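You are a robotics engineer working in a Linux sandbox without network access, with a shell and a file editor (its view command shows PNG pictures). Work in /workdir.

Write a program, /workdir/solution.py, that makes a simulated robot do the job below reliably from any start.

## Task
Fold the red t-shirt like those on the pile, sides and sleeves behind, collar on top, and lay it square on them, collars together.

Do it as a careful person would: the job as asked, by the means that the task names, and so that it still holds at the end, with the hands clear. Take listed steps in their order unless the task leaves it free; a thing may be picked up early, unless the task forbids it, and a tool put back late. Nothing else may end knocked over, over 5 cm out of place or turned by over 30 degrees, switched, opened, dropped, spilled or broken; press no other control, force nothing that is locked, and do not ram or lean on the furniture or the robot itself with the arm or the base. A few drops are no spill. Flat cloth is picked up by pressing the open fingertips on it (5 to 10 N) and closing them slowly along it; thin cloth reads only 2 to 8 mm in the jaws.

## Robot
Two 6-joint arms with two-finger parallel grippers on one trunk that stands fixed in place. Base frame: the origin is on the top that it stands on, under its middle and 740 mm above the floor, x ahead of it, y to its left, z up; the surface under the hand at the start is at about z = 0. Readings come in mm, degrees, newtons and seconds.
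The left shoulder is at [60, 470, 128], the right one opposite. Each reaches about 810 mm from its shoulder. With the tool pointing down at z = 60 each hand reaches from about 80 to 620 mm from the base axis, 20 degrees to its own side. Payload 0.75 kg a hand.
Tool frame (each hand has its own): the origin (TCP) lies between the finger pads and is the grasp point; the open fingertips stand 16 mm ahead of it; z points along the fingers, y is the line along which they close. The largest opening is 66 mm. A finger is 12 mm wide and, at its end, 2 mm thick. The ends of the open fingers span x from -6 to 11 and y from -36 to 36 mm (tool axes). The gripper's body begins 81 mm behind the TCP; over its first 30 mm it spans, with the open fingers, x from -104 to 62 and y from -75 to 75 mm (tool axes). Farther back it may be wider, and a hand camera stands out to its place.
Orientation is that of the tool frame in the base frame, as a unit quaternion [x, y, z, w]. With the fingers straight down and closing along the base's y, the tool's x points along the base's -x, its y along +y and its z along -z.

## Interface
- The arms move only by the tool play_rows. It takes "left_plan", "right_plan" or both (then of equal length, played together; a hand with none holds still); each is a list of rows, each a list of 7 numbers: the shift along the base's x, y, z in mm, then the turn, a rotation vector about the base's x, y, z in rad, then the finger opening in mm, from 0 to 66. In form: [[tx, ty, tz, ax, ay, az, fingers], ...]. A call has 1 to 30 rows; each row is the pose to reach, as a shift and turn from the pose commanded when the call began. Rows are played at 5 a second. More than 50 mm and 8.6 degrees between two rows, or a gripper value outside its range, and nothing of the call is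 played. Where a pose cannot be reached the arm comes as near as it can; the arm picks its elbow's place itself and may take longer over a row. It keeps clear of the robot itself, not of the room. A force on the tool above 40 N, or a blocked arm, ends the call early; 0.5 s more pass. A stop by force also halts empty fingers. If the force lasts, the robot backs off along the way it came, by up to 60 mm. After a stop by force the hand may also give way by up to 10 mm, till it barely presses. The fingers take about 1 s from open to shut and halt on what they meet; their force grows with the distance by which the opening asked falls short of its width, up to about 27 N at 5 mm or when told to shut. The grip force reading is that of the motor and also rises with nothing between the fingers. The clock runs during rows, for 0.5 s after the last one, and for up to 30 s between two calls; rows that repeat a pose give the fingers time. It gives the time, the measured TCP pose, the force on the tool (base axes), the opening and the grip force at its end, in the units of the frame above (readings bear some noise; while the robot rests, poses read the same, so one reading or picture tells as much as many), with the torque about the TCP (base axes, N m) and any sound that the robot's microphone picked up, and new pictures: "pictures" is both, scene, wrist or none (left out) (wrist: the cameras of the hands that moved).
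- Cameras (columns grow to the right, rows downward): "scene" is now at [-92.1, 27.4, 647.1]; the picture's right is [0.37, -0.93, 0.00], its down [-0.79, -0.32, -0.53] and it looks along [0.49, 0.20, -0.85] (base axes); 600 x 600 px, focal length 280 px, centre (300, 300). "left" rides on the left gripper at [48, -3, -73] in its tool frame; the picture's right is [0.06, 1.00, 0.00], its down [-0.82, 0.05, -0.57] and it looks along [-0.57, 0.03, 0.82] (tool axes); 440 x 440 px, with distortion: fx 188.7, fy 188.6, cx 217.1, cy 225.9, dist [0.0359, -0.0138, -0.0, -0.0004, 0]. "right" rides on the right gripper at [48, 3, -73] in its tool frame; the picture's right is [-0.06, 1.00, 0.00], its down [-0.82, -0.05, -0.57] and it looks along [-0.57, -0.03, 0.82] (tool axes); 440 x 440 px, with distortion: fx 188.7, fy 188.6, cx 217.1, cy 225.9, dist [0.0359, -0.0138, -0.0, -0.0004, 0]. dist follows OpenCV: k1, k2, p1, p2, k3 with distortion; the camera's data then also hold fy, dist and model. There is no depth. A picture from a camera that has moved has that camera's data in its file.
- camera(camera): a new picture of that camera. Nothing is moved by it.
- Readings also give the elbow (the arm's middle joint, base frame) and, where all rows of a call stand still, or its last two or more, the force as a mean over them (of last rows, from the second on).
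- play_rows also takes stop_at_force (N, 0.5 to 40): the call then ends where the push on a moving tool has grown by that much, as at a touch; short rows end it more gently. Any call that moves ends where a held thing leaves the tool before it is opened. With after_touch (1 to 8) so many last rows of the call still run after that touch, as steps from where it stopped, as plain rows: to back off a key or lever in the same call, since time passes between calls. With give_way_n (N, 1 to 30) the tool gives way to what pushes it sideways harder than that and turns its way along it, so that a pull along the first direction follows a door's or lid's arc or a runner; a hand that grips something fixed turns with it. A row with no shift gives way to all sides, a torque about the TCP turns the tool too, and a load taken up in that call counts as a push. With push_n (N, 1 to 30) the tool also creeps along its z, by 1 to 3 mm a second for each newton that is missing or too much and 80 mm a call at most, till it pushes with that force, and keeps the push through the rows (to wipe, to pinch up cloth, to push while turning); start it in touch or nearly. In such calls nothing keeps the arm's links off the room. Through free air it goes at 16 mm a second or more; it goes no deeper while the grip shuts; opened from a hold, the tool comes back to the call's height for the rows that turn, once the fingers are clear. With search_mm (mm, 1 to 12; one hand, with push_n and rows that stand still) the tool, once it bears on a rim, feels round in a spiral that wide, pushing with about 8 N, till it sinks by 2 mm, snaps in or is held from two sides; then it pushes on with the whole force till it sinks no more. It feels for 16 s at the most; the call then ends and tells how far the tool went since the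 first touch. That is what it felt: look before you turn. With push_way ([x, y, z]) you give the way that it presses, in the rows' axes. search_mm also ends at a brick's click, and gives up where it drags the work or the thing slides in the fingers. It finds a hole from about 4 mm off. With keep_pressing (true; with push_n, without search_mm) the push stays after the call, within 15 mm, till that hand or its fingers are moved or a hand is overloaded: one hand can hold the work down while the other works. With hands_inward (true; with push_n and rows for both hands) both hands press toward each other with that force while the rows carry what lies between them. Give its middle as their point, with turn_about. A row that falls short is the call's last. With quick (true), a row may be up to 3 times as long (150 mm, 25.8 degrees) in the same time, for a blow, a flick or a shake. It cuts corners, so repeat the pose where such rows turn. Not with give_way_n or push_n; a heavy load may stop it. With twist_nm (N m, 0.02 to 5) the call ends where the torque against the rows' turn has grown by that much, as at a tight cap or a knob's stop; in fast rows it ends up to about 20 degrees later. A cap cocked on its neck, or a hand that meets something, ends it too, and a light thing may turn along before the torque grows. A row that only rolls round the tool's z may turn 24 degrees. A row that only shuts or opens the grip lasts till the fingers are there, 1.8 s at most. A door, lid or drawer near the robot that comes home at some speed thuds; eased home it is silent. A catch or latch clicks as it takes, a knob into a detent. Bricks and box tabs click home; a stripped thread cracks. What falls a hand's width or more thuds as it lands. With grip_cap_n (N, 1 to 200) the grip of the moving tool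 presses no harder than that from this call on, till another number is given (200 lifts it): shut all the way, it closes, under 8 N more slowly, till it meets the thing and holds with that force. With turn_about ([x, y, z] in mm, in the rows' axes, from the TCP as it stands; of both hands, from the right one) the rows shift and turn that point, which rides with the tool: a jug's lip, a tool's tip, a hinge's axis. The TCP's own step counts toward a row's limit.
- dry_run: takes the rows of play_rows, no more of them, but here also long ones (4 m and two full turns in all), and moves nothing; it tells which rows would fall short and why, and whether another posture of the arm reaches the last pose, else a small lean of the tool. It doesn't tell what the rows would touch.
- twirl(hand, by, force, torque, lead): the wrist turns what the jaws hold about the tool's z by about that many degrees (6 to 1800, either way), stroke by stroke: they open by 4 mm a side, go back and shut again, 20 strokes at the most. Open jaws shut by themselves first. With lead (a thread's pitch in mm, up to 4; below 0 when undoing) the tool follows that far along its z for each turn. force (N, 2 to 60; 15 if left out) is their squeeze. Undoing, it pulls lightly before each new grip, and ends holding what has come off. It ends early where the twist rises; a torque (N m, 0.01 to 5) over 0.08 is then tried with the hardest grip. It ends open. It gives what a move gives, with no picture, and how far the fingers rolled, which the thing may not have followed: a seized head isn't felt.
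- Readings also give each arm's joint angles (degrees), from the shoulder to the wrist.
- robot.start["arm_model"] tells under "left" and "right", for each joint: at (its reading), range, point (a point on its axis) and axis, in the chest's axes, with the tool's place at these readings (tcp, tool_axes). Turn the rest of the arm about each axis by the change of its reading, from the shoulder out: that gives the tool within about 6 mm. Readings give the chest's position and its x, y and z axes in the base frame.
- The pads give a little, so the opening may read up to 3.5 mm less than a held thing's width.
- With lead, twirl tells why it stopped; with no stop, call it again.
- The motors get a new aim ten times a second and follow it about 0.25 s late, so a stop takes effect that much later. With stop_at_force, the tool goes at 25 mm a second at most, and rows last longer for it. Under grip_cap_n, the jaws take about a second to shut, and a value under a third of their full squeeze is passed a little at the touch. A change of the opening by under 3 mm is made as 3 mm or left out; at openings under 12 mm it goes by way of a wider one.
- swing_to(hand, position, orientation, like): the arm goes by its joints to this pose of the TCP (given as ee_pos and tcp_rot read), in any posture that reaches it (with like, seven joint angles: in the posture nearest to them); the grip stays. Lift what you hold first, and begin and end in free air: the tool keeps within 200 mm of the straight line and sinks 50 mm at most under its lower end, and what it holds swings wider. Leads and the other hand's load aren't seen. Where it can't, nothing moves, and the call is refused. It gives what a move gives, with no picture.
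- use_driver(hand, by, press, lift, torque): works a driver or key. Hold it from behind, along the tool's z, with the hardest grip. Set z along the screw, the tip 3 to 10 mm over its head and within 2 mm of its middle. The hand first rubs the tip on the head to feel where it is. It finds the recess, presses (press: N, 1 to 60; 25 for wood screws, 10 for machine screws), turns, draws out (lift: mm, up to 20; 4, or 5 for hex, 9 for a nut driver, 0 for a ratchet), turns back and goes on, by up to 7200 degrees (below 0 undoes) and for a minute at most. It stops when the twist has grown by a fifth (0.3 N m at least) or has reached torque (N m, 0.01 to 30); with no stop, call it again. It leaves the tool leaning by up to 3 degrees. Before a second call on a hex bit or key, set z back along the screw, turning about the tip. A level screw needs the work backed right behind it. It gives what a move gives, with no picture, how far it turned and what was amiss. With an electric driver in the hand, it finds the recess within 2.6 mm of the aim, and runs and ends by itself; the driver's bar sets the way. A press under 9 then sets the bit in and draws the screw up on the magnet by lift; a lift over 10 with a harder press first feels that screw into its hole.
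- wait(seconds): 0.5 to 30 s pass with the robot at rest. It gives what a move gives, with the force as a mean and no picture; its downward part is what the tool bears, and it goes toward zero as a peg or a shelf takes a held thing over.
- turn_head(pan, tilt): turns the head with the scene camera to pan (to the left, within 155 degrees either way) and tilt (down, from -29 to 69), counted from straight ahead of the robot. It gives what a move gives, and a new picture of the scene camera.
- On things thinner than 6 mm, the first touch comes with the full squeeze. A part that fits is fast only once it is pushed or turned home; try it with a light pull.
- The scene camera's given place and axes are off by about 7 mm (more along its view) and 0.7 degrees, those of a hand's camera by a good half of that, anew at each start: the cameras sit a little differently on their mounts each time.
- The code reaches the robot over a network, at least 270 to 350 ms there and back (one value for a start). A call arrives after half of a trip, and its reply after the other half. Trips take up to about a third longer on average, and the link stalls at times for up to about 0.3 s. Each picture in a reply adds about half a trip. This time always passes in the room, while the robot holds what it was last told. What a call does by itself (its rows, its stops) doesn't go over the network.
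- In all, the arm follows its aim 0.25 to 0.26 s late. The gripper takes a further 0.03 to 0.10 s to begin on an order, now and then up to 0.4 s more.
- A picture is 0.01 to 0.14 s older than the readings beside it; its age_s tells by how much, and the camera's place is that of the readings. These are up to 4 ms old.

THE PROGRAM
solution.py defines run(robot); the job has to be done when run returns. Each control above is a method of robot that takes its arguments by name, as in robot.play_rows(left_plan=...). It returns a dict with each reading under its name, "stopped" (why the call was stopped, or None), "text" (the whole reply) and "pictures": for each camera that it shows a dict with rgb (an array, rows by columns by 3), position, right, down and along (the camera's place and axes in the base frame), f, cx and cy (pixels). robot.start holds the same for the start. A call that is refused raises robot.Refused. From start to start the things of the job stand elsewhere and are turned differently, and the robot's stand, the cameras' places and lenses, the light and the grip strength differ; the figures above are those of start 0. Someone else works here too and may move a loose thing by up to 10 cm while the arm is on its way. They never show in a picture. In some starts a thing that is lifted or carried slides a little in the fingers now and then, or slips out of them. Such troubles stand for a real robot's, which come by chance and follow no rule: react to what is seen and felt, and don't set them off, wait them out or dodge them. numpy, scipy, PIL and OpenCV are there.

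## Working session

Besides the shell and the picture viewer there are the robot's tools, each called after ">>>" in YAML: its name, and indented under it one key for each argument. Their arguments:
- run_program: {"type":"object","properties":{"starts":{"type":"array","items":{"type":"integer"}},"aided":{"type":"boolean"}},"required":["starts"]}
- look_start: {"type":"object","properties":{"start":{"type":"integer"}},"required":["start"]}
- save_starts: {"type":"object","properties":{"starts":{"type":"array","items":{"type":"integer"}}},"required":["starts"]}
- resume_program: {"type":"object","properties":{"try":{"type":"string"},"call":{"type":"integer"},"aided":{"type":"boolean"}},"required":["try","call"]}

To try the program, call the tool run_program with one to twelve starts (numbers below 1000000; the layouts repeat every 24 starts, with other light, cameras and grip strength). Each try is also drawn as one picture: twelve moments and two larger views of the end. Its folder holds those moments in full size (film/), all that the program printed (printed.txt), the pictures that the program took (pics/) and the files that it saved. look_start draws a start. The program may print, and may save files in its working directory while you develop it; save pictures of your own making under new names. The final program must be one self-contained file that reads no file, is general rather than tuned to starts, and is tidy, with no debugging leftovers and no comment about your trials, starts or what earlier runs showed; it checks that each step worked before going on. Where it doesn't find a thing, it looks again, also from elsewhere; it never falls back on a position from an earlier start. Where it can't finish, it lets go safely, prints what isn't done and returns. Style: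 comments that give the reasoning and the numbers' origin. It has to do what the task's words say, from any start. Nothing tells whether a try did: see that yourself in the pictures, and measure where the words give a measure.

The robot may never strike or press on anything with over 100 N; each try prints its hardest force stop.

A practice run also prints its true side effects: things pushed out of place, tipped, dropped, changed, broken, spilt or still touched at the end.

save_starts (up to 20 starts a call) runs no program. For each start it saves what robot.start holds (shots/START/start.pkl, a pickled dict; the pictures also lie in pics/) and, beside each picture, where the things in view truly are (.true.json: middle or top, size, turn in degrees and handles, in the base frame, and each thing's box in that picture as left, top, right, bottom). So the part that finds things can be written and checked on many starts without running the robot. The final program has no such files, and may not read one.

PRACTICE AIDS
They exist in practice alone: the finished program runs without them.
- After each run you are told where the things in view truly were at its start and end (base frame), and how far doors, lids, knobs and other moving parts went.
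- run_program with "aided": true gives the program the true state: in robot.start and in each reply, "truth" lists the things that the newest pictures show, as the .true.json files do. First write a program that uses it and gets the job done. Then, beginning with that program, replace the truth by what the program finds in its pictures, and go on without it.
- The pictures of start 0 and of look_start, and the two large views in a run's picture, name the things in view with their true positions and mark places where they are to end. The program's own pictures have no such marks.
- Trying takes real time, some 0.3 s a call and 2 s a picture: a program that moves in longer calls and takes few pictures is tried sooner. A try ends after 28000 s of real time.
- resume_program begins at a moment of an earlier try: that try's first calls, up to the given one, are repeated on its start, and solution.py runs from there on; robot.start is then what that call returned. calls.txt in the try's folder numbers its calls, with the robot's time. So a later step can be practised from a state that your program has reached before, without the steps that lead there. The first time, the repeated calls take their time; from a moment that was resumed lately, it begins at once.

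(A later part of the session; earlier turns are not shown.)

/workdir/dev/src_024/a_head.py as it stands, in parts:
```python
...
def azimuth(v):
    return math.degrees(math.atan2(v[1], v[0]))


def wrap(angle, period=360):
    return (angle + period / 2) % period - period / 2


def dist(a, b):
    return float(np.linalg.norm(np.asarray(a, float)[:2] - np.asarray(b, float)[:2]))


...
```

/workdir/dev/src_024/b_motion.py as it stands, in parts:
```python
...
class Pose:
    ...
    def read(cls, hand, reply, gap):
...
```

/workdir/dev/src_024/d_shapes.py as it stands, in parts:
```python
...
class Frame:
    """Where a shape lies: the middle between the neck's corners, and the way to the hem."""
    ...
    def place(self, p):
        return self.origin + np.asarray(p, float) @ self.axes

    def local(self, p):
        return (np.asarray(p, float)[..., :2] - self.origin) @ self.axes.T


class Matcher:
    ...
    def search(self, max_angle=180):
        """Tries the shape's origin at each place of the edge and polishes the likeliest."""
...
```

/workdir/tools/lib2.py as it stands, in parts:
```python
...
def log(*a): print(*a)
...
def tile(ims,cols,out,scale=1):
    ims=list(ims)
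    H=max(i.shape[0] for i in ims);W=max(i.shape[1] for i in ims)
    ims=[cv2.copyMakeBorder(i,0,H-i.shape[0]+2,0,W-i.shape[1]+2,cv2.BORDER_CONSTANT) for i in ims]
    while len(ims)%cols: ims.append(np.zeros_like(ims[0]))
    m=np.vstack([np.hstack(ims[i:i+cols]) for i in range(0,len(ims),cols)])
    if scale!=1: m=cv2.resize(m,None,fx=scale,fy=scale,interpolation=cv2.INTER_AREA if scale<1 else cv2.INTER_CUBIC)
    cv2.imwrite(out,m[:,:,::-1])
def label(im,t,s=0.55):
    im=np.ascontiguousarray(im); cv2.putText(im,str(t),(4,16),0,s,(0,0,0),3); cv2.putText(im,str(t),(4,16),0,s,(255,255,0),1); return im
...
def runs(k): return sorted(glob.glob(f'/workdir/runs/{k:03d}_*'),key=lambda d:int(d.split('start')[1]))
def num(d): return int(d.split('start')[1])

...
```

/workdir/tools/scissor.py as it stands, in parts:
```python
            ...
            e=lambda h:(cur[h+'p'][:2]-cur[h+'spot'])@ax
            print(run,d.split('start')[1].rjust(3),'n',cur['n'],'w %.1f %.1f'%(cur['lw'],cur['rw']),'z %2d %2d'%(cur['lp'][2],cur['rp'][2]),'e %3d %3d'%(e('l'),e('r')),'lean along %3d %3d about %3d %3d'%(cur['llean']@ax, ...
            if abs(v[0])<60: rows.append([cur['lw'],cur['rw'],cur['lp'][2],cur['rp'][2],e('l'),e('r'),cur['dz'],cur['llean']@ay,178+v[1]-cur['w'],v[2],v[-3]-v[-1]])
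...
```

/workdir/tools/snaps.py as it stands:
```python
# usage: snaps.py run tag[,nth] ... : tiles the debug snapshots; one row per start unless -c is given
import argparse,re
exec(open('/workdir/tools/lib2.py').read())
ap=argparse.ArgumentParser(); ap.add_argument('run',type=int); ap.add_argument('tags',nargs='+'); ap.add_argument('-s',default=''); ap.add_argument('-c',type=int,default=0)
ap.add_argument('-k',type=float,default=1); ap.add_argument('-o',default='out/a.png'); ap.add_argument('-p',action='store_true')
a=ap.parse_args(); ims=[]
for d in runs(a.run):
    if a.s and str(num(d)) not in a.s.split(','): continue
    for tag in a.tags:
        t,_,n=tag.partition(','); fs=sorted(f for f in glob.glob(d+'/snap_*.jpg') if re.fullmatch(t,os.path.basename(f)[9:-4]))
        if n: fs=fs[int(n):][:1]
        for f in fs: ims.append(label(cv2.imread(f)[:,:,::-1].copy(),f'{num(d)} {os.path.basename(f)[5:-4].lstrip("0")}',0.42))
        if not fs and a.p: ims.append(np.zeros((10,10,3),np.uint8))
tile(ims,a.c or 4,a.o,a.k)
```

View /workdir/out/a.png

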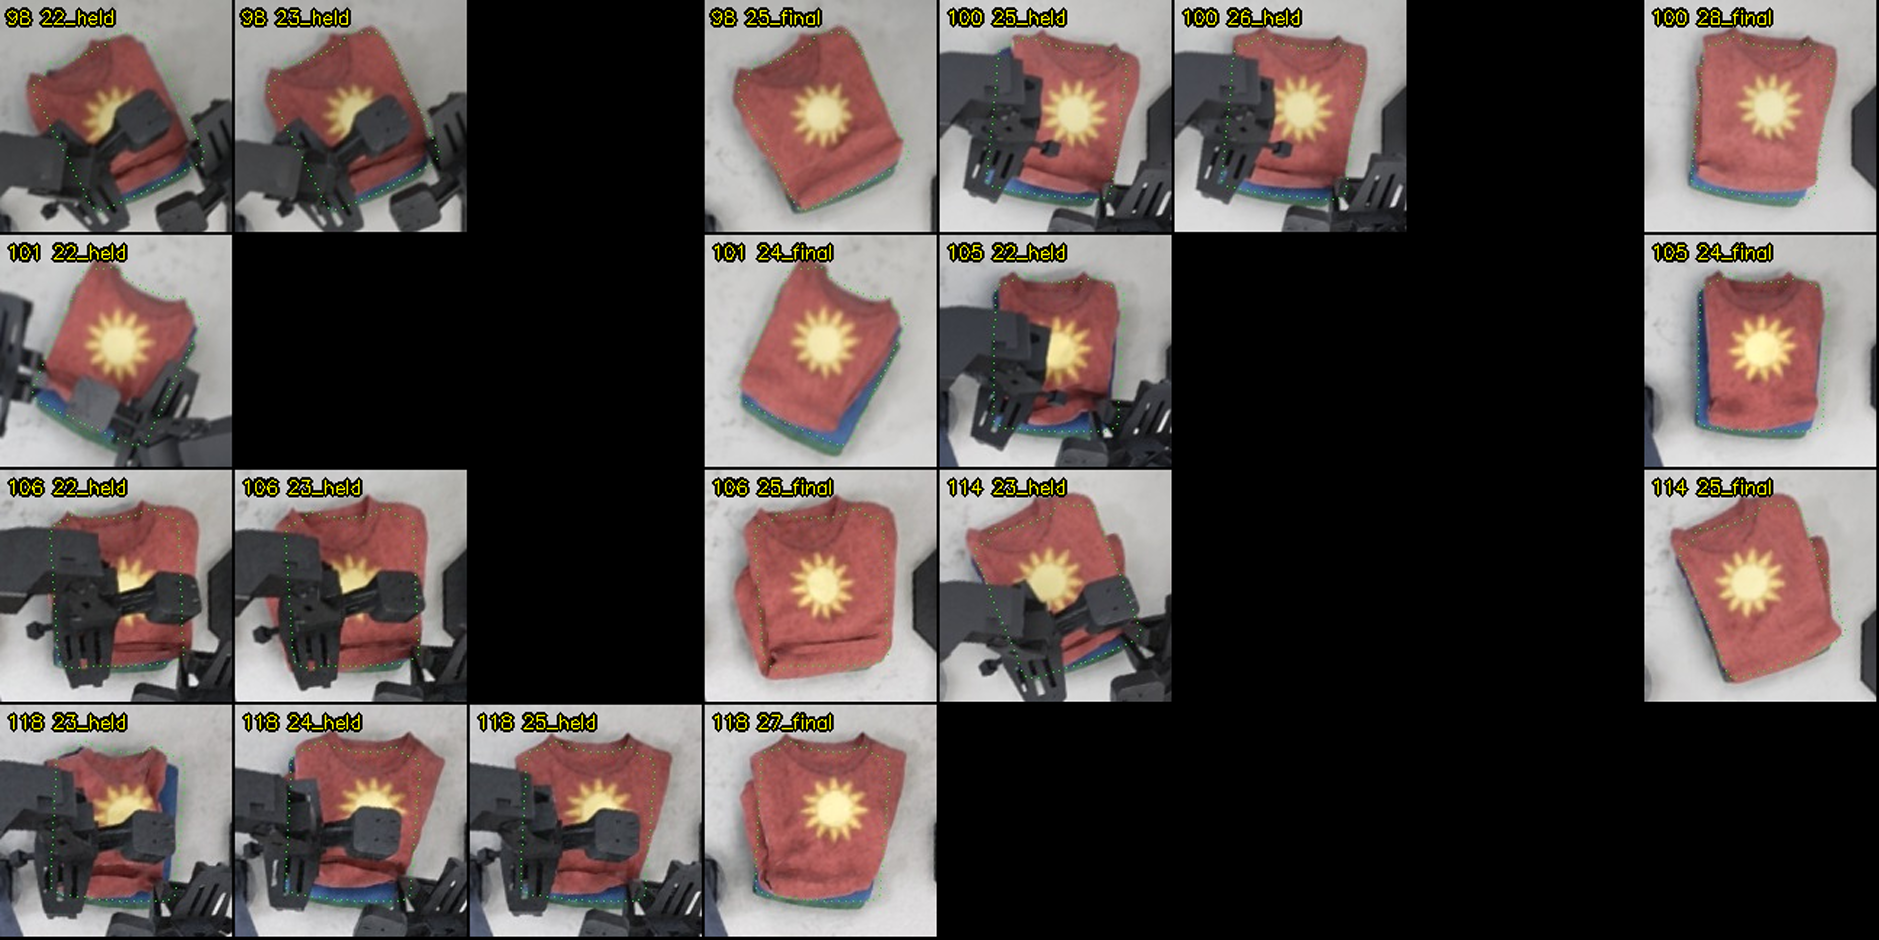

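```bash
cd /workdir; cat > tools/trace.py <<'E'
# true corners in the frame of the shirt, step by step
import re
exec(open('/workdir/tools/lib2.py').read())
for d in runs(int(sys.argv[1])):
    if sys.argv[2:] and str(num(d)) not in sys.argv[2:]: continue
    L=open(d+'/log.txt').read().split('\n'); print('==',d); fr=None; what=''
    for l in L:
        m=re.search(r'see (the [a-z ]+) \[\s*(\S+)\s+(\S+)\s*\] (\S+) from',l)
        if m: fr=Frame([float(m[2]),float(m[3])],float(m[4])); what=m[1]
        if ' pinched ' in l and what=='the half fold': print('   ',l[:100])
        if ' pinch ' in l and what=='the half fold': print('   ',l[:130])
        m=re.search(r'(seen|lifted|placed).*?(\[\[.*\]\]) (\[.*\])',l)
        if not m or fr is None: continue
        c=np.array(eval(m[2])+[eval(m[3])])
        if m[1]=='seen':
            p=fr.local(c); 
            if what!='the shirt on the pile': p[:,1]*=-1
            print(what.ljust(22),' | '.join('%4d %4d %3d'%(a,b,z) for (a,b),z in zip(p,c[:,2])))
        else:
            h=re.findall(r'[lr] \[\s*(\S+)\s+(\S+)\s+(\S+?)\s*\]',l); h=np.array(h,float); f=Frame(h[:,:2].mean(0),azimuth(h[0,:2]-h[1,:2])+90)
            p=f.local(c); print(m[1].ljust(22),' | '.join('%4d %4d %3d'%(a,b,z) for (a,b),z in zip(p,c[:,2])),' span %d z %s'%(dist(h[0],h[1]),h[:,2]))
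E
python3 tools/trace.py 24 98 100 101 105 106 114 116 118 111
```

```text
== /workdir/runs/024_start98
the first side          439 -132   2 |  433   10  15 |   91  -56  10 |  145 -175   1 |   18    8   2
the second side         422   -9  27 |  427    4  15 |   81  -53   9 |  153    4  30 |   10   12   2
the second side         412  -12  27 |  416    0  14 |   68  -61   9 |  142    0  31 |   -2    3   2
the second side         412  -12  27 |  416    0  14 |   68  -61   9 |  142    0  31 |   -2    3   2
the half fold            22    3   3 |   -6   10  12 |   73  -58   6 |  133   11  30 |    1    6   2
    149.9 #46 pinch left [286. 115.] closing -32 yaw -110 [-27. -32.] guess [-10. -11.] shift [-16.  -9.]
    153.8 #47 pinched real 1532 l [284. 114.  13.] F[ 3. -1.  9.] w7.0/32.4
    153.8 #48 pinch right [217.   4.] closing -32 yaw 70 [-10.  14.] guess [-10.  -9.] shift [-2. -9.]
    158.3 #49 pinched real 1598 r [221.   6.   7.] F[-1. -0. 10.] w4.9/32.5
lifted                   26  -30  55 |   24   14  46 |   -3  -59 106 |   26    0 157 |  -13   -6  42  span 122 z [238. 241.]
placed                 -140  -50  46 | -140   -6  46 | -111  -78  67 |  -66  -10  46 | -174  -35  43  span 127 z [58. 59.]
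placed                 -140  -51  47 | -147   16  43 | -127  -64  63 |  -76   -6  50 | -177  -34  43  span 131 z [57. 56.]
the shirt on the pile    51  -33  47 |   48   35  43 |   61  -47  63 |  116    9  49 |   14  -13  43
== /workdir/runs/024_start100
the first side          438 -150   5 |  426  -12  14 |  100  -91  13 |  115 -236   1 |   19    3   2
the second side         429  -10  28 |  415   -5  14 |   90  -49  20 |   80   -4  28 |   13   24   2
the second side         423   -8  29 |  409   -8  14 |   83  -52  19 |   69   -8  24 |    5   21   2
the second side         423   -8  29 |  409   -8  14 |   83  -52  19 |   69   -8  24 |    5   21   2
the half fold            27  -34   9 |   26   -9   9 |   87  -66  16 |   61  -26  14 |    5    2   2
    180.4 #51 pinch left [290.  75.] closing -32 yaw 46 [-32. -12.] guess [-12.  -7.] shift [ -6. -13.]
    184.5 #52 pinched real 1660 l [294.  71.   6.] F[ 5. -4. 10.] w7.4/33.2
    184.5 #53 pinch right [226. -31.] closing -32 yaw 58 [-5. 20.] guess [-2. -3.] shift [-2. -5.]
    189.1 #54 pinched real 1725 r [224. -30.   1.] F[-0. -2. 10.] w5.1/32.8
lifted                    6   -8  61 |   11   39  60 |  -15  -34 101 |    5   -4  92 |  -12   40  44  span 125 z [246. 251.]
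placed                 -158  -22  50 | -160   42  49 | -135  -55  69 | -136  -16  58 | -194   22  43  span 124 z [62. 60.]
placed                 -152  -33  56 | -164   44  46 | -149  -42  64 | -135  -21  56 | -196   24  41  span 126 z [62. 61.]
the shirt on the pile    52  -44  55 |   38   31  46 |   56  -54  63 |   68  -32  55 |    6    9  40
== /workdir/runs/024_start101
the first side          435 -156   2 |  429   -8  18 |   92 -104  13 |  120 -230   4 |   13   -7   2
the second side         423  -20  18 |  428  -12  11 |   90  -43  20 |  143   36  28 |   14   12   2
the second side         428  -24  18 |  435  -13  11 |   94  -46  17 |  150   26  21 |   18   11   2
the second side         428  -24  18 |  435  -13  11 |   94  -46  17 |  150   26  21 |   18   11   2
the half fold            23   -2   4 |   11   -9   5 |   94  -42  16 |  145   31  17 |   22   21   2
    147.7 #46 pinch left [316. 172.] closing -27 yaw 63 [-23. -12.] guess [10.  4.] shift [0. 0.]
    151.9 #47 pinched real 1618 l [311. 170.   0.] F[-1.  2. 10.] w7.7/32.4
    151.9 #48 pinch right [261.  64.] closing -27 yaw 63 [-7. 19.] guess [7. 3.] shift [13. -1.]
    156.1 #49 pinched real 1680 r [264.  65.  11.] F[ 4.  6. 10.] w7.0/32.1
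lifted                   -6  -50  46 |   -7    7  43 |  -15  -61 112 |   -8   27 146 |  -28   -7  45  span 116 z [239. 238.]
placed                 -164  -51  45 | -156   14  50 | -138  -64  68 | -110   32  50 | -189   -5  43  span 120 z [70. 56.]
the shirt on the pile    27  -46  45 |   40   18  49 |   51  -61  69 |   89   33  51 |    7    0  43
== /workdir/runs/024_start105
the first side          429 -155   2 |  420  -29  15 |   68  -88  11 |  115 -220   1 |   11   -9   2
the second side         406   -7  29 |  399  -17   9 |   51  -63  22 |   87    3  27 |   -6   -8   2
the second side         421   -2  31 |  417  -21   9 |   65  -65  21 |   98    6  28 |    4  -12   2
the second side         421   -2  31 |  417  -21   9 |   65  -65  21 |   98    6  28 |    4  -12   2
the half fold             6    5   4 |   35  -33  16 |   74  -58  16 |   91   15  18 |   10   -7   2
    142.2 #46 pinch left [257.  81.] closing -29 yaw 49 [-32. -14.] guess [-8. -0.] shift [ 0. -2.]
    146.5 #47 pinched real 1467 l [262.  79.  16.] F[ 2.  0. 10.] w7.2/15.0
    146.5 #48 pinch right [205. -13.] closing -29 yaw 61 [ 1. 32.] guess [ 1. 19.] shift [ 3. 23.]
    150.9 #49 pinched real 1527 r [207. -10.  14.] F[-0. -2. 10.] w7.2/20.0
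lifted                   -1  -14  43 |    5   -5  60 |  -25  -53  95 |   -2   17 117 |  -34   11  45  span 107 z [237. 243.]
placed                 -148  -42  53 | -147  -15  54 | -133  -77  59 | -120    8  53 | -189  -22  43  span 106 z [64. 61.]
the shirt on the pile    45  -28  52 |   46   -1  53 |   59  -62  58 |   74   21  54 |    4   -7  43
== /workdir/runs/024_start106
the first side          439 -156   2 |  431  -15  17 |   96  -80  11 |  138 -219   1 |   22   -9   2
the second side         429  -26  30 |  423   -8  15 |   93  -69  20 |  110   -2  19 |   16   -7   2
the second side         435  -16  27 |  429    0  15 |   94  -62  19 |  107    4  17 |   18    0   2
the second side         435  -16  27 |  429    0  15 |   94  -62  19 |  107    4  17 |   18    0   2
the half fold            37  -25   6 |   52   21  11 |   91  -65  13 |  101    3  14 |   14   -1   2
    148.1 #46 pinch left [299.  62.] closing -2 yaw -92 [-16. -27.] guess [ 7. -9.] shift [ 7. -9.]
    152.4 #47 pinched real 1441 l [297.  60.  11.] F[-1.  2. 10.] w6.8/33.1
    152.4 #48 pinch right [294. -58.] closing -2 yaw 88 [-14.  29.] guess [ 7. -3.] shift [  5. -11.]
    157.1 #49 pinched real 1514 r [295. -61.   3.] F[-0. -1. 10.] w4.0/32.8
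lifted                    0  -11  71 |   14   73  68 |  -22   -8  83 |   -2    5 125 |  -28   22  45  span 125 z [251. 260.]
placed                 -158  -37  44 | -167   72  51 | -170  -22  51 | -122  -11  58 | -202   -7  43  span 125 z [62. 59.]
placed                 -146  -49  45 | -163   89  53 | -184   -2  46 | -114  -17  54 | -209   -5  43  span 126 z [61. 60.]
the shirt on the pile    71  -78  45 |   38   56  53 |   28  -36  43 |   99  -44  54 |    2  -41  43
== /workdir/runs/024_start111
the first side          438 -146   2 |  430   -4  17 |   95  -95  14 |  117 -247   1 |   16   -7   2
the first side          428 -141   2 |  428  -13  18 |   83  -73  14 |  116 -241   7 |   14   -4   2
the second side         418    6  32 |  418    3  10 |   78  -44  21 |  109    1  48 |    7    7   2
the second side         419   -2  30 |  418   -8  10 |   78  -55  17 |  106  -16  43 |    5   -4   2
the second side         419   -2  30 |  418   -8  10 |   78  -55  17 |  106  -16  43 |    5   -4   2
the half fold            18  -10   4 |   25   -3  20 |   76  -51  15 |   77  -21  19 |    5    3   2
    241.0 #74 pinch left [302. 138.] closing -20 yaw -110 [-21. -14.] guess [-1.  6.] shift [-9.  8.]
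    245.3 #75 pinched real 2319 l [300. 139.   7.] F[ 2.  0. 11.] w6.2/32.8
    245.3 #76 pinch right [260.  26.] closing -20 yaw -98 [-13.  12.] guess [  0. -11.] shift [  4. -17.]
    249.6 #77 pinched real 2361 r [261.  24.   3.] F[-2. -3.  9.] w5.6/32.8
lifted                   16  -42  62 |   22   13  68 |  -10  -52 103 |   13  -37 116 |  -11   -2  46  span 122 z [245. 246.]
placed                 -157  -57  50 | -139   12  52 | -127  -53  66 | -112  -48  59 | -177   -3  43  span 126 z [60. 60.]
== /workdir/runs/024_start114
the first side          425 -139   2 |  420   -3  17 |   72  -51  13 |  110 -137   1 |    9    2   2
the second side         416  -10  19 |  402   10  18 |   64  -49  13 |  114  -19  22 |    0    1   2
the second side         422  -30  19 |  410   -9  17 |   65  -70  13 |  114  -37  21 |    0  -20   2
the second side         422  -30  19 |  410   -9  17 |   65  -70  13 |  114  -37  21 |    0  -20   2
the half fold            11  -28   5 |   15  -12  20 |   49  -82   9 |   96  -48  19 |  -15  -31   2
    158.9 #49 pinch left [310.  71.] closing -6 yaw -96 [-19. -33.] guess [-13.  -8.] shift [-11.  -2.]
    167.2 #50 pinched real 1655 l [311.  71.  20.] F[ 1. -0. 10.] w8.1/14.0
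    167.2 #51 pinch right [297. -44.] closing -6 yaw 84 [-11.  36.] guess [-10.  17.] shift [-6. 19.]
    171.7 #52 pinched real 1715 r [300. -39.  16.] F[ 0. -1.  8.] w6.7/32.9
lifted                   17  -45  63 |   13   32  79 |   -8  -43  86 |   23  -27 128 |  -15   -4  34  span 115 z [259. 258.]
placed                 -154  -58  46 | -152   40  50 | -153  -68  56 | -116  -20  47 | -205  -43  41  span 113 z [66. 59.]
the shirt on the pile    36  -49  46 |   42   49  49 |   35  -59  56 |   75  -12  47 |  -13  -33  41
== /workdir/runs/024_start116
the first side          428 -157   2 |  431  -11  15 |  109 -122  15 |  118 -241   1 |   14  -11   2
the first side          434 -141   2 |  427    0  15 |   94  -99  12 |  122 -231   1 |   10  -20   2
the second side         421  -21  18 |  424   -2  14 |   86  -75  21 |  111   23  28 |    6   -1   2
the second side         424  -24  21 |  427   -5  14 |   88  -76  20 |  108   21  28 |    7   -3   2
the second side         424  -24  21 |  427   -5  14 |   88  -76  20 |  108   21  28 |    7   -3   2
the half fold            29  -40   7 |   16  -19  19 |   88  -78  13 |  103   25  21 |    8   -2   2
    231.2 #69 pinch left [246. 100.] closing -38 yaw 52 [-12.   9.] guess [-0.  6.] shift [2. 2.]
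    235.2 #70 pinched real 2212 l [246.  98.   7.] F[-1.  0. 10.] w8.5/27.1
    235.2 #71 pinch right [167.  -2.] closing -38 yaw 52 [ 5. 31.] guess [ 8. -0.] shift [  8. -10.]
    240.0 #72 pinched real 2262 r [168.  -5.   4.] F[-1. -1. 10.] w5.5/27.3
lifted                   12  -21  79 |    8   67  48 |  -12   -2  67 |   -1   53 139 |  -28   -1  55  span 131 z [242. 251.]
placed                 -142  -45  53 | -154   71  52 | -177   -9  45 | -108   44  51 | -189  -22  54  span 134 z [61. 59.]
== /workdir/runs/024_start118
the first side          422 -162   2 |  427  -19  19 |  103 -117  19 |  100 -248   1 |    6   -9   2
the second side         416  -20  25 |  421   -3  20 |   91  -44  21 |  109   21  22 |    3   16   2
the second side         428  -19  33 |  431  -10  18 |  102  -50  18 |  119   17  21 |   13   12   2
the second side         428  -19  33 |  431  -10  18 |  102  -50  18 |  119   17  21 |   13   12   2
the half fold            36  -78  22 |   26  -40  18 |  100  -60  16 |  110    6  13 |    9   -2   2
    146.9 #46 pinch left [308. 125.] closing -16 yaw -106 [-22. -23.] guess [ 8. 14.] shift [ 4. 22.]
    151.6 #47 pinched real 1521 l [307. 129.   2.] F[-3.  3. 10.] w2.2/31.5
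    154.7 #49 pinch left [301. 121.] closing -16 yaw -106 [-26. -25.] guess [ 6. 18.] shift [ 4. 22.]
    159.1 #50 pinched real 1577 l [303. 118.   4.] F[ 2. -0. 11.] w6.1/31.2
    159.1 #51 pinch right [276.  14.] closing -16 yaw 74 [-7. 31.] guess [-2. 14.] shift [4. 4.]
    164.0 #52 pinched real 1643 r [282.  10.  10.] F[ 2.  0. 10.] w4.5/31.0
lifted                    6  -53  72 |    8    7  57 |   -5  -40 111 |   -6   17 141 |  -11   17  45  span 117 z [244. 253.]
placed                 -146  -68  46 | -145  -16  44 | -156  -64  60 | -110   -5  69 | -189  -10  43  span 113 z [60. 61.]
placed                 -142  -86  47 | -153   69  45 | -196  -25  43 | -112   -4  57 | -201  -16  43  span 114 z [59. 61.]
placed                 -143  -89  44 | -146   83  45 | -197  -24  43 | -122    0  58 | -205  -15  43  span 115 z [59. 60.]
the shirt on the pile    43  -70  43 |   65  102  46 |    1    1  43 |   77   16  58 |   -7   12  42
```

```bash
cd /workdir; cat > tools/sag.py <<'E'
import re
exec(open('/workdir/tools/lib2.py').read())
rows=[]
for k in map(int,sys.argv[1:]):
  for d in runs(k):
    L=open(d+'/log.txt').read().split('\n'); fr=None; what=''; o={'name':'%d/%d'%(k,num(d))}
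    for l in L:
        if 'ATTEMPT' in l: o['var']=l[l.find('{'):].replace("'",'')
        m=re.search(r'see (the [a-z ]+) \[\s*(\S+)\s+(\S+)\s*\] (\S+) from.*?(\[\[.*?\]\])',l)
        if m:
            fr=Frame([float(m[2]),float(m[3])],float(m[4])); what=m[1]; o[what]=np.array(eval(m[5],{'nan':np.nan}))
        m=re.search(r' pinch (left|right) .*yaw (\S+) \[\s*(\S+)\s+(\S+?)\s*\]',l)
        if m and what=='the half fold': o['lean'+m[1][0]]=fr.axes@[float(m[3]),float(m[4])]; o['yaw'+m[1][0]]=wrap(float(m[2])-fr.angle)
        m=re.search(r'pinched real \S+ ([lr]).* w(\S+)/(\S+)',l)
        if m and what=='the half fold': o['n'+m[1]]=o.get('n'+m[1],0)+1
        m=re.search(r'(seen|lifted|placed).*?(\[\[.*\]\]) (\[.*\])',l)
        if not m or fr is None: continue
        c=np.array(eval(m[2])+[eval(m[3])])
        if m[1]=='seen':
            if what=='the half fold': o['half']=fr.local(c)*[1,-1]
        elif m[1] not in o:
            h=re.findall(r'[lr] \[\s*(\S+)\s+(\S+)\s+(\S+?)\s*\]',l); h=np.array(h,float); f=Frame(h[:,:2].mean(0),azimuth(h[0,:2]-h[1,:2])+90)
            o[m[1]]=np.c_[f.local(c),c[:,2]-h[:,2].mean()]; o['w']=[float(x) for x in re.findall(r' w(\S+)/',l)]; o['span']=dist(h[0],h[1])
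    if 'placed' in o: rows.append(o)
for o in sorted(rows,key=lambda o:o['w'][1]):
    P=o['placed']; H=o['half']; fin=o.get('the shirt on the pile'); hf=o['the half fold']
    print(o['name'].ljust(7),'w %.1f %.1f'%tuple(o['w']),'n',o['nl'],o['nr'],'span %3d'%o['span'],'first %d'%o['the first side'][0,0],'tip3 half %4d -> %4d, down %4d'%(H[2,1]-H[4,1],P[2,1]-P[4,1],P[2,0]-P[4,0]-(H[2,0]-H[4,0])),'hem %4d %4d'%(P[0,1],P[1,1]),'(%4d %4d)'%(H[0,1],H[1,1]),'W %d -> %s'%(np.ptp(hf[:,0]),'%d'%np.ptp(fin[:,0]) if fin is not None else '-'),'leanR',o['leanr'].round(),round(o['yawr']),o.get('var','')[:30])
E
python3 tools/sag.py 17 22 23 24
```

```text
17/62   w 4.6 2.2 n 1 2 span 131 first -82 tip3 half  -42 ->   -2, down  -38 hem  -28   65 ( -10   73) W 186 -> 176 leanR [-2.  7.] -78 {swing: (5, -3.5)}
17/43   w 4.9 2.9 n 1 1 span 128 first -80 tip3 half  -41 ->   27, down  -52 hem  -43  111 ( -30    8) W 166 -> 197 leanR [ 0. 21.] 90 {swing: (3, -2.5)}
24/106  w 6.1 2.9 n 1 1 span 125 first -77 tip3 half  -63 ->  -15, down  -44 hem  -37   72 ( -25   21) W 159 -> 205 leanR [-15.  28.] 90 {relay: 6}
17/30   w 1.9 3.5 n 1 1 span 122 first -71 tip3 half  -45 ->   -4, down  -56 hem  -83  102 ( -38   22) W 164 -> 214 leanR [ 0. 14.] 90 {swing: (3, -2.5)}
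17/27   w 3.1 3.6 n 1 1 span 124 first -88 tip3 half  -56 ->  -35, down  -20 hem  -92   60 ( -33   19) W 172 -> 225 leanR [-0. 14.] 90 {swing: (5, -3.5)}
22/26   w 3.6 3.6 n 1 1 span 108 first -72 tip3 half  -51 ->  -25, down  -26 hem  -90   62 ( -27   20) W 167 -> 207 leanR [ 6. 14.] 90 {}
22/28   w 3.8 3.8 n 1 1 span 111 first -95 tip3 half  -23 ->    5, down  -20 hem -111   94 ( -18   27) W 173 -> 222 leanR [-1. 21.] 90 {}
24/118  w 5.3 3.8 n 2 1 span 113 first -52 tip3 half  -58 ->  -54, down  -57 hem  -68  -16 ( -78  -40) W 153 -> 219 leanR [-15.  28.] 90 {relay: 6}
23/89   w 5.8 4.0 n 1 1 span 152 first -86 tip3 half  -63 ->  -24, down  -22 hem  -35   75 (  12   62) W 184 -> 199 leanR [-17.  15.] 96 {scoop: 16, inset: 15}
17/36   w 4.4 4.2 n 1 1 span 120 first -65 tip3 half  -69 ->  -49, down  -31 hem  -43   57 ( -12   13) W 156 -> 185 leanR [ 0. 28.] 90 {swing: (5, -3.5)}
17/45   w 3.5 4.2 n 1 1 span 120 first -64 tip3 half  -64 ->  -39, down  -51 hem  -59   61 ( -21    9) W 156 -> 187 leanR [ 6. 28.] 78 {swing: (5, -3.5)}
22/32   w 4.5 4.2 n 1 1 span 107 first -91 tip3 half  -41 ->    2, down  -30 hem  -68   97 ( -29   46) W 176 -> 209 leanR [ 1. 35.] 90 {}
23/84   w 6.1 4.2 n 1 2 span 130 first -73 tip3 half  -76 ->  -12, down  -62 hem  -25  145 ( -11   16) W 172 -> 190 leanR [-18.  31.] 90 {scoop: 16, inset: 15}
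24/98   w 6.4 4.6 n 1 1 span 127 first -76 tip3 half  -64 ->  -42, down   -8 hem  -50   -6 (   3   10) W 166 -> 188 leanR [-16.   7.] 102 {relay: 6}
24/100  w 6.4 4.6 n 1 1 span 124 first -58 tip3 half  -68 ->  -77, down  -22 hem  -22   42 ( -34   -9) W 156 -> 189 leanR [-15.  14.] 90 {relay: 6}
24/116  w 6.2 4.7 n 1 1 span 134 first -68 tip3 half  -76 ->   13, down  -68 hem  -45   71 ( -40  -19) W 167 -> - leanR [-15.  28.] 90 {relay: 10}
17/37   w 2.8 4.8 n 1 1 span 131 first -83 tip3 half  -62 ->  -42, down  -24 hem -105   59 ( -20    2) W 176 -> 193 leanR [ 0. 21.] 90 {swing: (3, -2.5)}
23/75   w 5.3 4.8 n 1 1 span 146 first -80 tip3 half  -60 ->  -12, down  -25 hem  -76   58 ( -24   21) W 171 -> 197 leanR [-19.  21.] 96 {scoop: 16, inset: 15}
22/39   w 7.8 5.0 n 1 1 span 111 first -73 tip3 half  -62 ->  -24, down  -23 hem  -17   30 (  -4   13) W 159 -> 179 leanR [ 0. 21.] 90 {}
23/86   w 7.4 5.0 n 1 1 span 135 first -74 tip3 half  -39 ->  -19, down  -31 hem  -59   73 ( -14   39) W 171 -> 196 leanR [-18.   7.] -78 {scoop: 16, inset: 22}
24/111  w 5.9 5.0 n 1 1 span 126 first -71 tip3 half  -54 ->  -50, down  -20 hem  -57   12 ( -10   -3) W 153 -> - leanR [-16.   7.] -78 {relay: 6}
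23/88   w 6.1 5.2 n 1 1 span 130 first -82 tip3 half  -48 ->  -19, down  -23 hem  -57   22 ( -34  -22) W 168 -> 182 leanR [-9. 15.] 90 {scoop: 9, inset: 15}
23/91   w 5.8 5.2 n 1 1 span 135 first -90 tip3 half  -32 ->    3, down  -17 hem  -54   41 ( -13   -5) W 183 -> 209 leanR [-9. 21.] 90 {scoop: 9, inset: 22}
23/80   w 4.5 5.4 n 1 1 span 128 first -65 tip3 half  -74 ->  -40, down  -42 hem  -38   62 ( -19   33) W 183 -> 200 leanR [-16.  28.] 90 {scoop: 16, inset: 22}
22/27   w 4.4 5.5 n 3 1 span  77 first -69 tip3 half  -54 ->  -51, down  -28 hem  -48   24 (   4   36) W 163 -> 155 leanR [ 0. 14.] 90 {}
22/46   w 3.0 5.5 n 1 1 span  94 first -74 tip3 half  -55 ->  -43, down  -33 hem  -52   49 ( -18    3) W 153 -> 177 leanR [ 0. 35.] 90 {}
23/78   w 5.5 5.5 n 1 1 span 109 first -66 tip3 half  -51 ->  -17, down  -25 hem  -86   20 ( -14   34) W 147 -> 175 leanR [-9. 13.] 90 {scoop: 9, inset: 22}
22/37   w 3.2 5.6 n 1 1 span 113 first -73 tip3 half  -69 ->  -55, down  -41 hem  -87   86 ( -24   14) W 173 -> 224 leanR [-1. 28.] 90 {}
23/83   w 6.2 5.6 n 1 1 span 120 first -77 tip3 half  -50 ->  -16, down  -35 hem  -51   19 ( -41   -8) W 165 -> 172 leanR [-9. 28.] 90 {scoop: 9, inset: 15}
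22/43   w 4.7 5.7 n 1 1 span  99 first -77 tip3 half  -46 ->  -22, down  -17 hem  -32   51 (  -3    5) W 154 -> 170 leanR [-0. 28.] 90 {}
17/65   w 3.8 5.8 n 1 1 span 135 first -89 tip3 half  -55 ->  -17, down  -16 hem  -32   49 (  -9   65) W 181 -> 193 leanR [-0. 13.] 90 {swing: (5, -3.5)}
22/47   w 3.3 5.9 n 1 1 span 114 first -84 tip3 half  -66 ->  -40, down  -27 hem  -93   67 ( -18   15) W 181 -> 221 leanR [-0. 35.] 90 {}
24/114  w 7.0 5.9 n 1 1 span 113 first -80 tip3 half  -51 ->  -25, down  -13 hem  -58   40 ( -28  -12) W 157 -> 189 leanR [-15.  35.] 90 {relay: 6}
22/59   w 4.8 6.0 n 1 1 span  99 first -78 tip3 half  -52 ->  -40, down  -41 hem  -35   43 ( -26   -8) W 169 -> 169 leanR [-0. 35.] 90 {}
24/101  w 6.3 6.0 n 1 1 span 120 first -57 tip3 half  -64 ->  -58, down  -21 hem  -51   14 (  -2   -9) W 155 -> 169 leanR [-15.  14.] 90 {relay: 10}
17/32   w 1.9 6.1 n 1 1 span 130 first -79 tip3 half  -60 ->  -64, down    0 hem  -92   62 ( -22   80) W 181 -> 238 leanR [-2.  7.] -78 {swing: (5, -3.5)}
24/105  w 6.8 6.5 n 1 1 span 106 first -71 tip3 half  -51 ->  -54, down   -7 hem  -42  -15 (   5  -33) W 148 -> 159 leanR [-15.  28.] 90 {relay: 10}
```

```bash
cd /workdir; python3 - <<'E'
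exec(open('/workdir/tools/lib2.py').read())
ims=[]
for n in (106,116,118,98,100,101):
    d='runs/024_start%d'%n; fs=sorted(glob.glob(d+'/snap_*.jpg'))
    i=[k for k,f in enumerate(fs) if 'half_fold' in f][-1]
    h=cv2.imread(fs[i])[:,:,::-1]; 
    m=(h[...,0].astype(int)>h[...,1]+50)&(h[...,0]>90); 
    L=open(d+'/log.txt').read(); import re
    mm=re.findall(r'see the half fold \[\s*(\S+)\s+(\S+)\s*\] (\S+)',L)[-1]; fr=Frame([float(mm[0]),float(mm[1])],float(mm[2])); c=fr.place([110,0])
    u=(540-c[1])/2; v=(600-c[0])/2
    h=cv2.resize(cv2.getRectSubPix(np.ascontiguousarray(h),(150,150),(u,v)),(440,440),interpolation=cv2.INTER_CUBIC)
    pr=[f for f in fs[i:] if 'pinch' in f]; pl=cv2.imread([f for f in pr if 'pinchl' in f][-1])[:,:,::-1]; pr=cv2.imread([f for f in pr if 'pinchr' in f][-1])[:,:,::-1]
    li=cv2.imread([f for f in fs[i:] if 'rawlifted' in f][0])[:,:,::-1]
    ims.append(label(np.hstack([h,cv2.resize(pl,(220,440)),cv2.resize(pr,(220,440))]),n))
tile(ims,2,'out/a.png')
E
```

```text
(no output)
```

View /workdir/out/a.png

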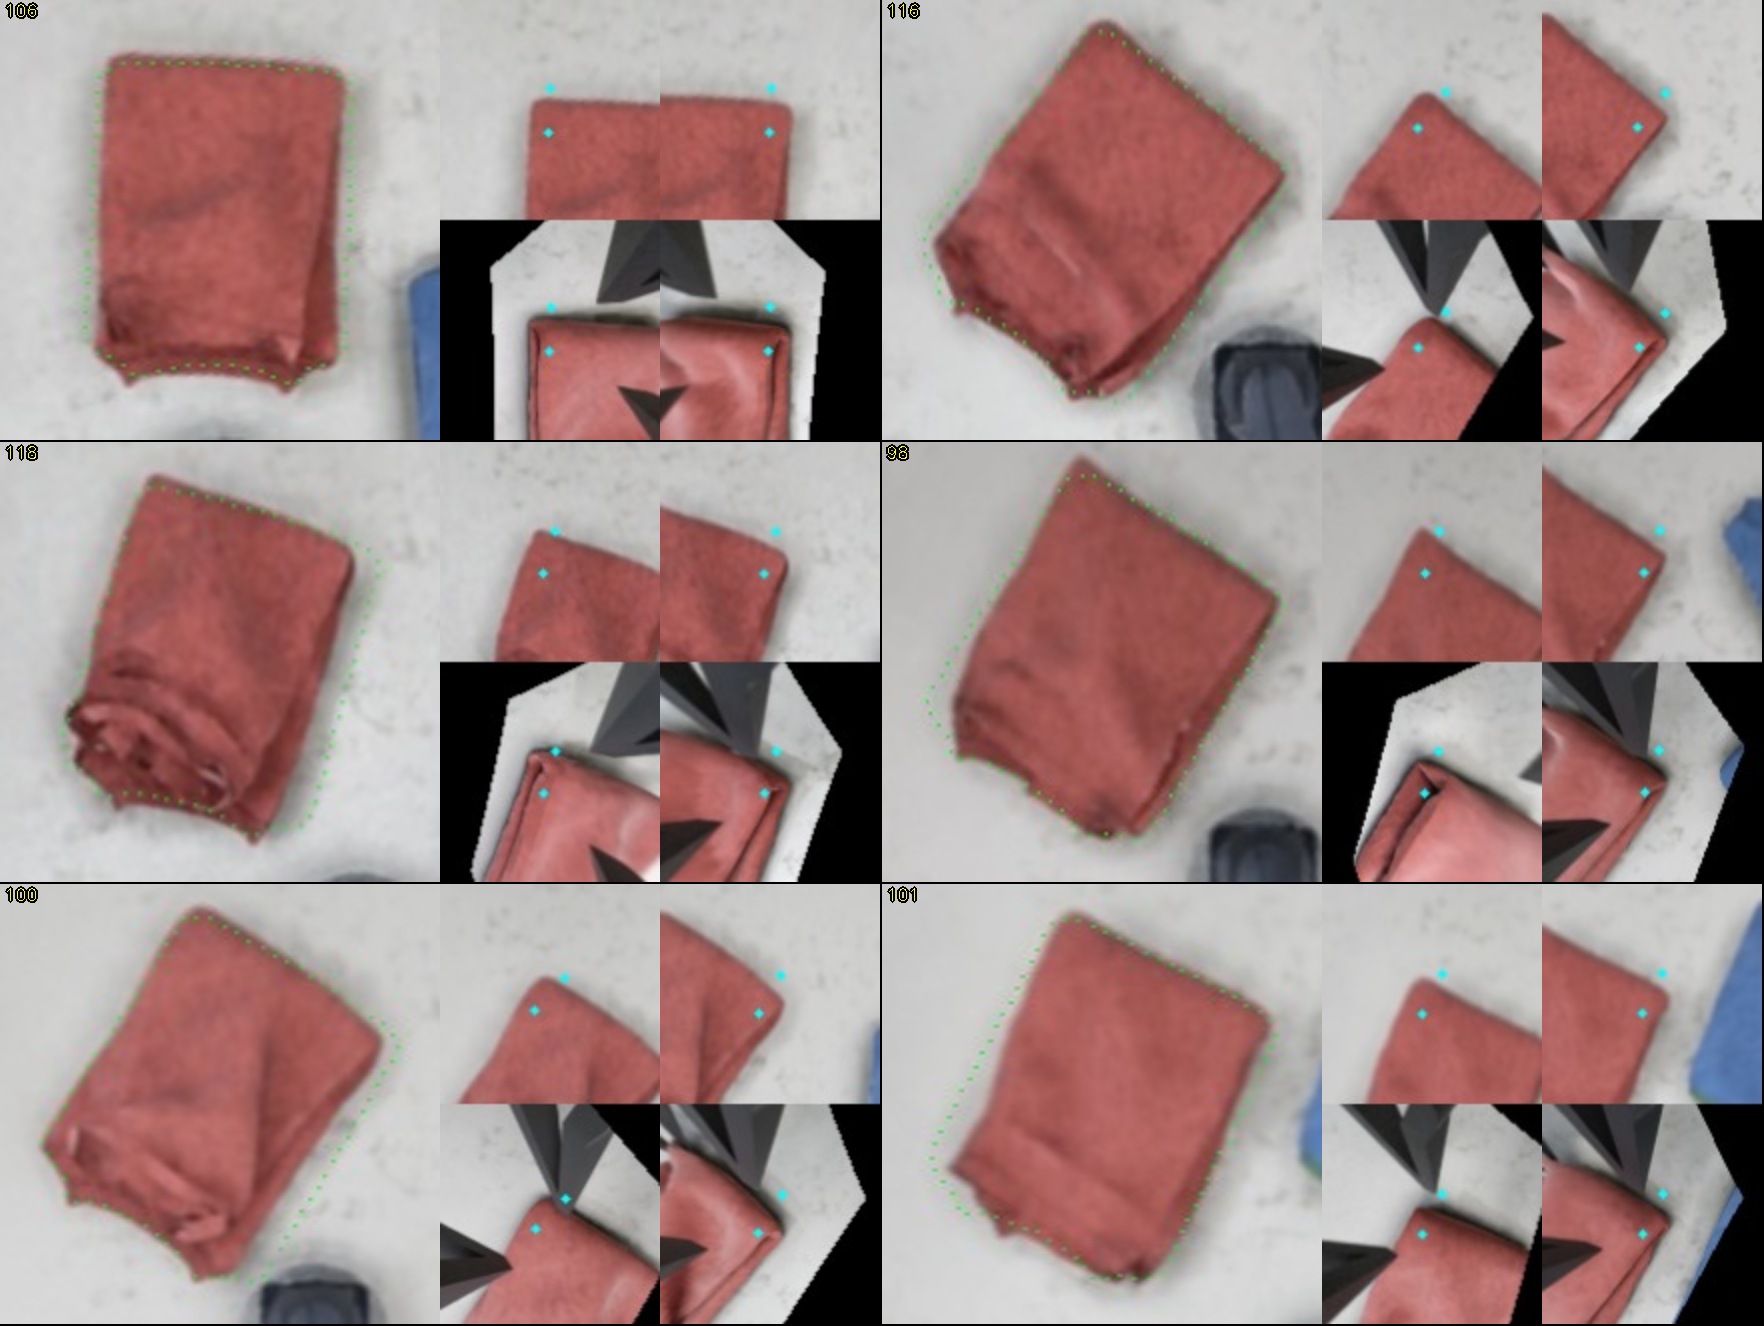

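```bash
cd /workdir; cat > /tmp/hp.py <<'E'
import re
exec(open('/workdir/tools/lib2.py').read())
R=[]
for k in (15,16,17,22,23,24):
  for d in runs(k):
    L=open(d+'/log.txt').read().split('\n'); what=''; o={'name':'%d/%d'%(k,num(d)),'k':k}
    for l in L:
        m=re.search(r'see (the [a-z ]+) \[\s*(\S+)\s+(\S+)\s*\] (\S+) from',l)
        if m: what=m[1]; fr=Frame([float(m[2]),float(m[3])],float(m[4]))
        m=re.search(r' pinch (left|right) \[\s*(\S+)\s+(\S+?)\s*\].*yaw (\S+) \[\s*(\S+)\s+(\S+?)\s*\].*shift \[\s*(\S+)\s+(\S+?)\s*\]',l)
        if m and what=='the half fold':
            h=m[1][0]; o['lean'+h]=fr.axes@[float(m[5]),float(m[6])]; o['yaw'+h]=wrap(float(m[4])-fr.angle); o['spot'+h]=np.array([float(m[2]),float(m[3])])
        m=re.search(r'pinched real \S+ ([lr]) \[\s*(\S+)\s+(\S+)\s+(\S+?)\s*\] F\[(.*?)\] w(\S+)/(\S+)',l)
        if m and what=='the half fold' and 'p'+m[1] not in o: o['p'+m[1]]=(float(m[6]),float(m[7])); o['off'+m[1]]=np.r_[fr.axes@(np.array([float(m[2]),float(m[3])])-o['spot'+m[1]]),float(m[4])]
        if ' halved ' in l: o['hem']=[float(x) for x in re.findall(r' w(\S+)/',l)]
        if ' placed ' in l and 'w' not in o: o['w']=[float(x) for x in re.findall(r' w(\S+)/',l)]
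    if 'w' in o and 'hem' in o: R.append(o)
for o in sorted(R,key=lambda o:o['w'][1]):
    if o['k']>=23: print(o['name'].ljust(7),'fold',o['w'],'hem',o['hem'],'at pinch',o['pl'],o['pr'],'offL',o['offl'].round(),'offR',o['offr'].round(),'leanL',o['leanl'].round(),round(o['yawl']),'leanR',o['leanr'].round(),round(o['yawr']))
for ks in((15,16),(17,22),(23,24)):
    A=np.array([o['w']+o['hem'] for o in R if o['k'] in ks]); print(ks,len(A),A.mean(0).round(1),A.std(0).round(1),'corr L %.2f R %.2f'%(np.corrcoef(A[:,0],A[:,2])[0,1],np.corrcoef(A[:,1],A[:,3])[0,1]))
E
python3 /tmp/hp.py
```

```text
24/106  fold [6.1, 2.9] hem [2.9, 3.2] at pinch (6.8, 33.1) (4.0, 32.8) offL [-2. -2. 11.] offR [ 1. -3.  3.] leanL [-15. -28.] -90 leanR [-15.  28.] 90
24/118  fold [5.3, 3.8] hem [2.6, 3.7] at pinch (2.2, 31.5) (4.5, 31.0) offL [-2.  4.  2.] offR [ 7. -2. 10.] leanL [-18. -31.] -90 leanR [-15.  28.] 90
23/89   fold [5.8, 4.0] hem [1.4, 2.2] at pinch (5.9, 32.8) (4.9, 33.0) offL [ 3. -1.  6.] offR [1. 3. 8.] leanL [-16. -21.] 90 leanR [-17.  15.] 96
23/84   fold [6.1, 4.2] hem [2.3, 2.7] at pinch (8.4, 23.2) (3.0, 23.3) offL [ 1. -3. 11.] offR [ 1. -0.  6.] leanL [-16. -20.] -90 leanR [-18.  31.] 90
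24/98   fold [6.4, 4.6] hem [2.5, 4.2] at pinch (7.0, 32.4) (4.9, 32.5) offL [-1. -2. 13.] offR [2. 4. 7.] leanL [ -6. -41.] -78 leanR [-16.   7.] 102
24/100  fold [6.4, 4.6] hem [2.2, 3.5] at pinch (7.4, 33.2) (5.1, 32.8) offL [ 6. -1.  6.] offR [-2. -0.  1.] leanL [-21. -27.] 78 leanR [-15.  14.] 90
24/116  fold [6.2, 4.7] hem [2.3, 4.2] at pinch (8.5, 27.1) (5.5, 27.3) offL [ 1. -2.  7.] offR [ 3. -2.  4.] leanL [-15.  -0.] 90 leanR [-15.  28.] 90
23/75   fold [5.3, 4.8] hem [2.6, 2.6] at pinch (5.4, 32.9) (5.8, 33.7) offL [ 0. -2. 14.] offR [1. 1. 8.] leanL [-16. -28.] -90 leanR [-19.  21.] 96
23/86   fold [7.4, 5.0] hem [2.5, 2.3] at pinch (8.6, 14.6) (5.9, 20.9) offL [ 4.  7. 11.] offR [ 0. -2. -3.] leanL [-17. -35.] -90 leanR [-18.   7.] -78
24/111  fold [5.9, 5.0] hem [2.2, 3.1] at pinch (6.2, 32.8) (5.6, 32.8) offL [-2.  0.  7.] offR [ 2. -2.  3.] leanL [-15. -20.] -90 leanR [-16.   7.] -78
23/88   fold [6.1, 5.2] hem [2.9, 3.8] at pinch (7.2, 25.1) (6.1, 24.6) offL [-3. -5.  6.] offR [2. 3. 4.] leanL [ -9. -14.] 90 leanR [-9. 15.] 90
23/91   fold [5.8, 5.2] hem [2.9, 2.8] at pinch (6.5, 33.0) (5.8, 32.8) offL [0. 0. 7.] offR [0. 0. 1.] leanL [ -9. -14.] 90 leanR [-9. 21.] 90
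23/80   fold [4.5, 5.4] hem [1.8, 3.0] at pinch (5.3, 32.0) (5.9, 31.9) offL [ 2. -0. 12.] offR [2. 8. 9.] leanL [-17. -21.] -90 leanR [-16.  28.] 90
23/78   fold [5.5, 5.5] hem [2.6, 3.0] at pinch (6.3, 33.0) (6.3, 32.7) offL [ 3. -9. 18.] offR [-4. -2.  2.] leanL [ -0. -42.] -78 leanR [-9. 13.] 90
23/83   fold [6.2, 5.6] hem [3.4, 4.2] at pinch (6.7, 14.0) (6.7, 23.7) offL [-2. -5. 12.] offR [ 2.  1. 11.] leanL [ -9. -21.] -90 leanR [-9. 28.] 90
24/114  fold [7.0, 5.9] hem [2.6, 3.0] at pinch (8.1, 14.0) (6.7, 32.9) offL [ 1.  0. 20.] offR [ 2.  5. 16.] leanL [-15. -35.] -90 leanR [-15.  35.] 90
24/101  fold [6.3, 6.0] hem [3.2, 3.6] at pinch (7.7, 32.4) (7.0, 32.1) offL [-4. -4.  0.] offR [ 2.  2. 11.] leanL [-15. -21.] 90 leanR [-15.  14.] 90
24/105  fold [6.8, 6.5] hem [3.0, 4.6] at pinch (7.2, 15.0) (7.2, 20.0) offL [ 5.  1. 16.] offR [ 0.  4. 14.] leanL [-21. -28.] 78 leanR [-15.  28.] 90
(15, 16) 19 [4.8 4.5 2.4 2.9] [1.2 0.9 0.5 0.7] corr L 0.26 R 0.22
(17, 22) 19 [3.9 4.6 2.5 2.8] [1.3 1.1 0.7 0.8] corr L -0.20 R -0.37
(23, 24) 18 [6.1 4.9 2.6 3.3] [0.7 0.8 0.5 0.7] corr L 0.32 R 0.29
```

```bash
cd /workdir; python3 tools/snaps.py 024 'hem' 'top' 'the_first_side' -s 96,119,111,116 -c 7 -k 0.72; grep -vE "pinch " runs/024_start96/log.txt | sed -n 1,26p | cut -c1-220
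```

```text
  0.0 #0 layout 0 key 0
  3.4 #2 table -72.0 706.0 pile [ 377. -159.] 172
  3.4 #2 ATTEMPT 0 {'relay': 6}
  3.4 #2 top [156. 218.] 7 -1 7.5
 14.4 #4 pinched real 119 l [235. 296.  -0.] F[-2. -1. 11.] w5.3/4.1
 22.5 #6 trailed real 248 l [295. 483. 126.] F[ 7. -0.  1.] w2.3/32.7 [[378, 307, 8], [394, 126, 1], [411, 94, 11], [290, 472, 135]] [369.0, 311.0, 17.0] 152.0
 22.5 #6 tips 421 [421, 410, 421, 376]
 30.1 #8 pinched real 389 r [431. 113.   8.] F[-1. -2. 10.] w4.6/32.7
 37.2 #10 away 435 real 515 l [467. 385.  79.] F[-9.  1.  0.] w2.3/33.0 r [474. -49.  92.] F[2. 3. 5.] w4.6/33.1 [[219, 263, 2], [268, -35, 12], [450, -53, 91], [455, 389, 85]] [468.0, 145.0, 2.0] 122.0
 37.2 #10 hem [263. 117.] 8 3.0
 48.9 #13 pinched real 658 r [290.  54.   4.] F[-2. -5.  8.] w3.4/10.8
 56.1 #15 toward 425 real 740 l [204. 351.  53.] F[ 4. -3.  2.] w2.3/32.8 r [207. -85. 102.] F[-0.  1.  4.] w2.7/7.9 [[240, 41, 2], [207, -70, 43], [499, 33, 8], [181, 348, 60]] [390.0, 267.0, 2.0] 112.0
 56.1 #15 top [433. 273.] -133 1 2.1
 69.2 #18 pinched real 856 l [451. 188.   0.] F[-4.  3.  9.] w3.4/15.0
 73.5 #19 hung 384 real 898 l [567. 364. 361.] F[ -8.   0. -10.] w3.4/13.9 r [530. -19. 366.] F[-13. -12. -10.] w2.7/7.7 [[543, 43, 164], [521, 7, 281], [580, 297, 220], [499, 303, 71]] [522.0, 399.0, 311.0] 377.0
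 79.1 #21 laid 390 real 952 l [259. 397.  13.] F[-4.  4. -1.] w3.4/14.2 r [232.   8.  22.] F[1. 1. 4.] w2.7/8.3 [[413, 45, 22], [302, 27, 7], [390, 335, 19], [510, 311, 1]] [273.0, 420.0, 2.0] 34.0
 83.2 #23 see the first side [310. 443.] -92 from [327. 430.] -96 5.9 [[-67.0, -67.0, -63.0, -64.0, -68.0], [182.0, 230.0, 174.0, 221.0, 159.0]] [[32.0, 11.0, 11.0], [443.0, 436.0, 422.0]]
 83.2 #23 seen real 970 [[413, 44, 22], [304, 26, 4], [391, 336, 18], [510, 311, 1]] [274.0, 421.0, 2.0] 29.0
 83.2 #23 SETBACK the first side did not come out right
 86.8 #25 ATTEMPT 1 {'relay': 10}
 86.8 #25 top [315. 441.] -92 1 2.0
 94.2 #27 pinched real 1010 l [536. 314.   1.] F[ 2. -1. 10.] w2.3/33.1
102.8 #29 trailed real 1093 l [302. 484. 126.] F[ 7. -0.  2.] w2.3/33.5 [[405, 287, 10], [457, 95, 2], [368, 129, 1], [282, 471, 127]] [309.0, 330.0, 2.0] 139.0
102.8 #29 tips 450 [449, 450, 436]
109.6 #31 pinched real 1168 r [487. 103.  10.] F[3. 8. 8.] w2.7/33.0
116.8 #33 away 435 real 1241 l [465. 387.  81.] F[-8.  2. -1.] w2.3/32.7 r [469. -56.  90.] F[-1. -1.  3.] w2.7/32.7 [[350, 89, 9], [429, -62, 78], [167, 53, 4], [434, 381, 82]] [266.0, 291.0, 2.0] 103.0
```

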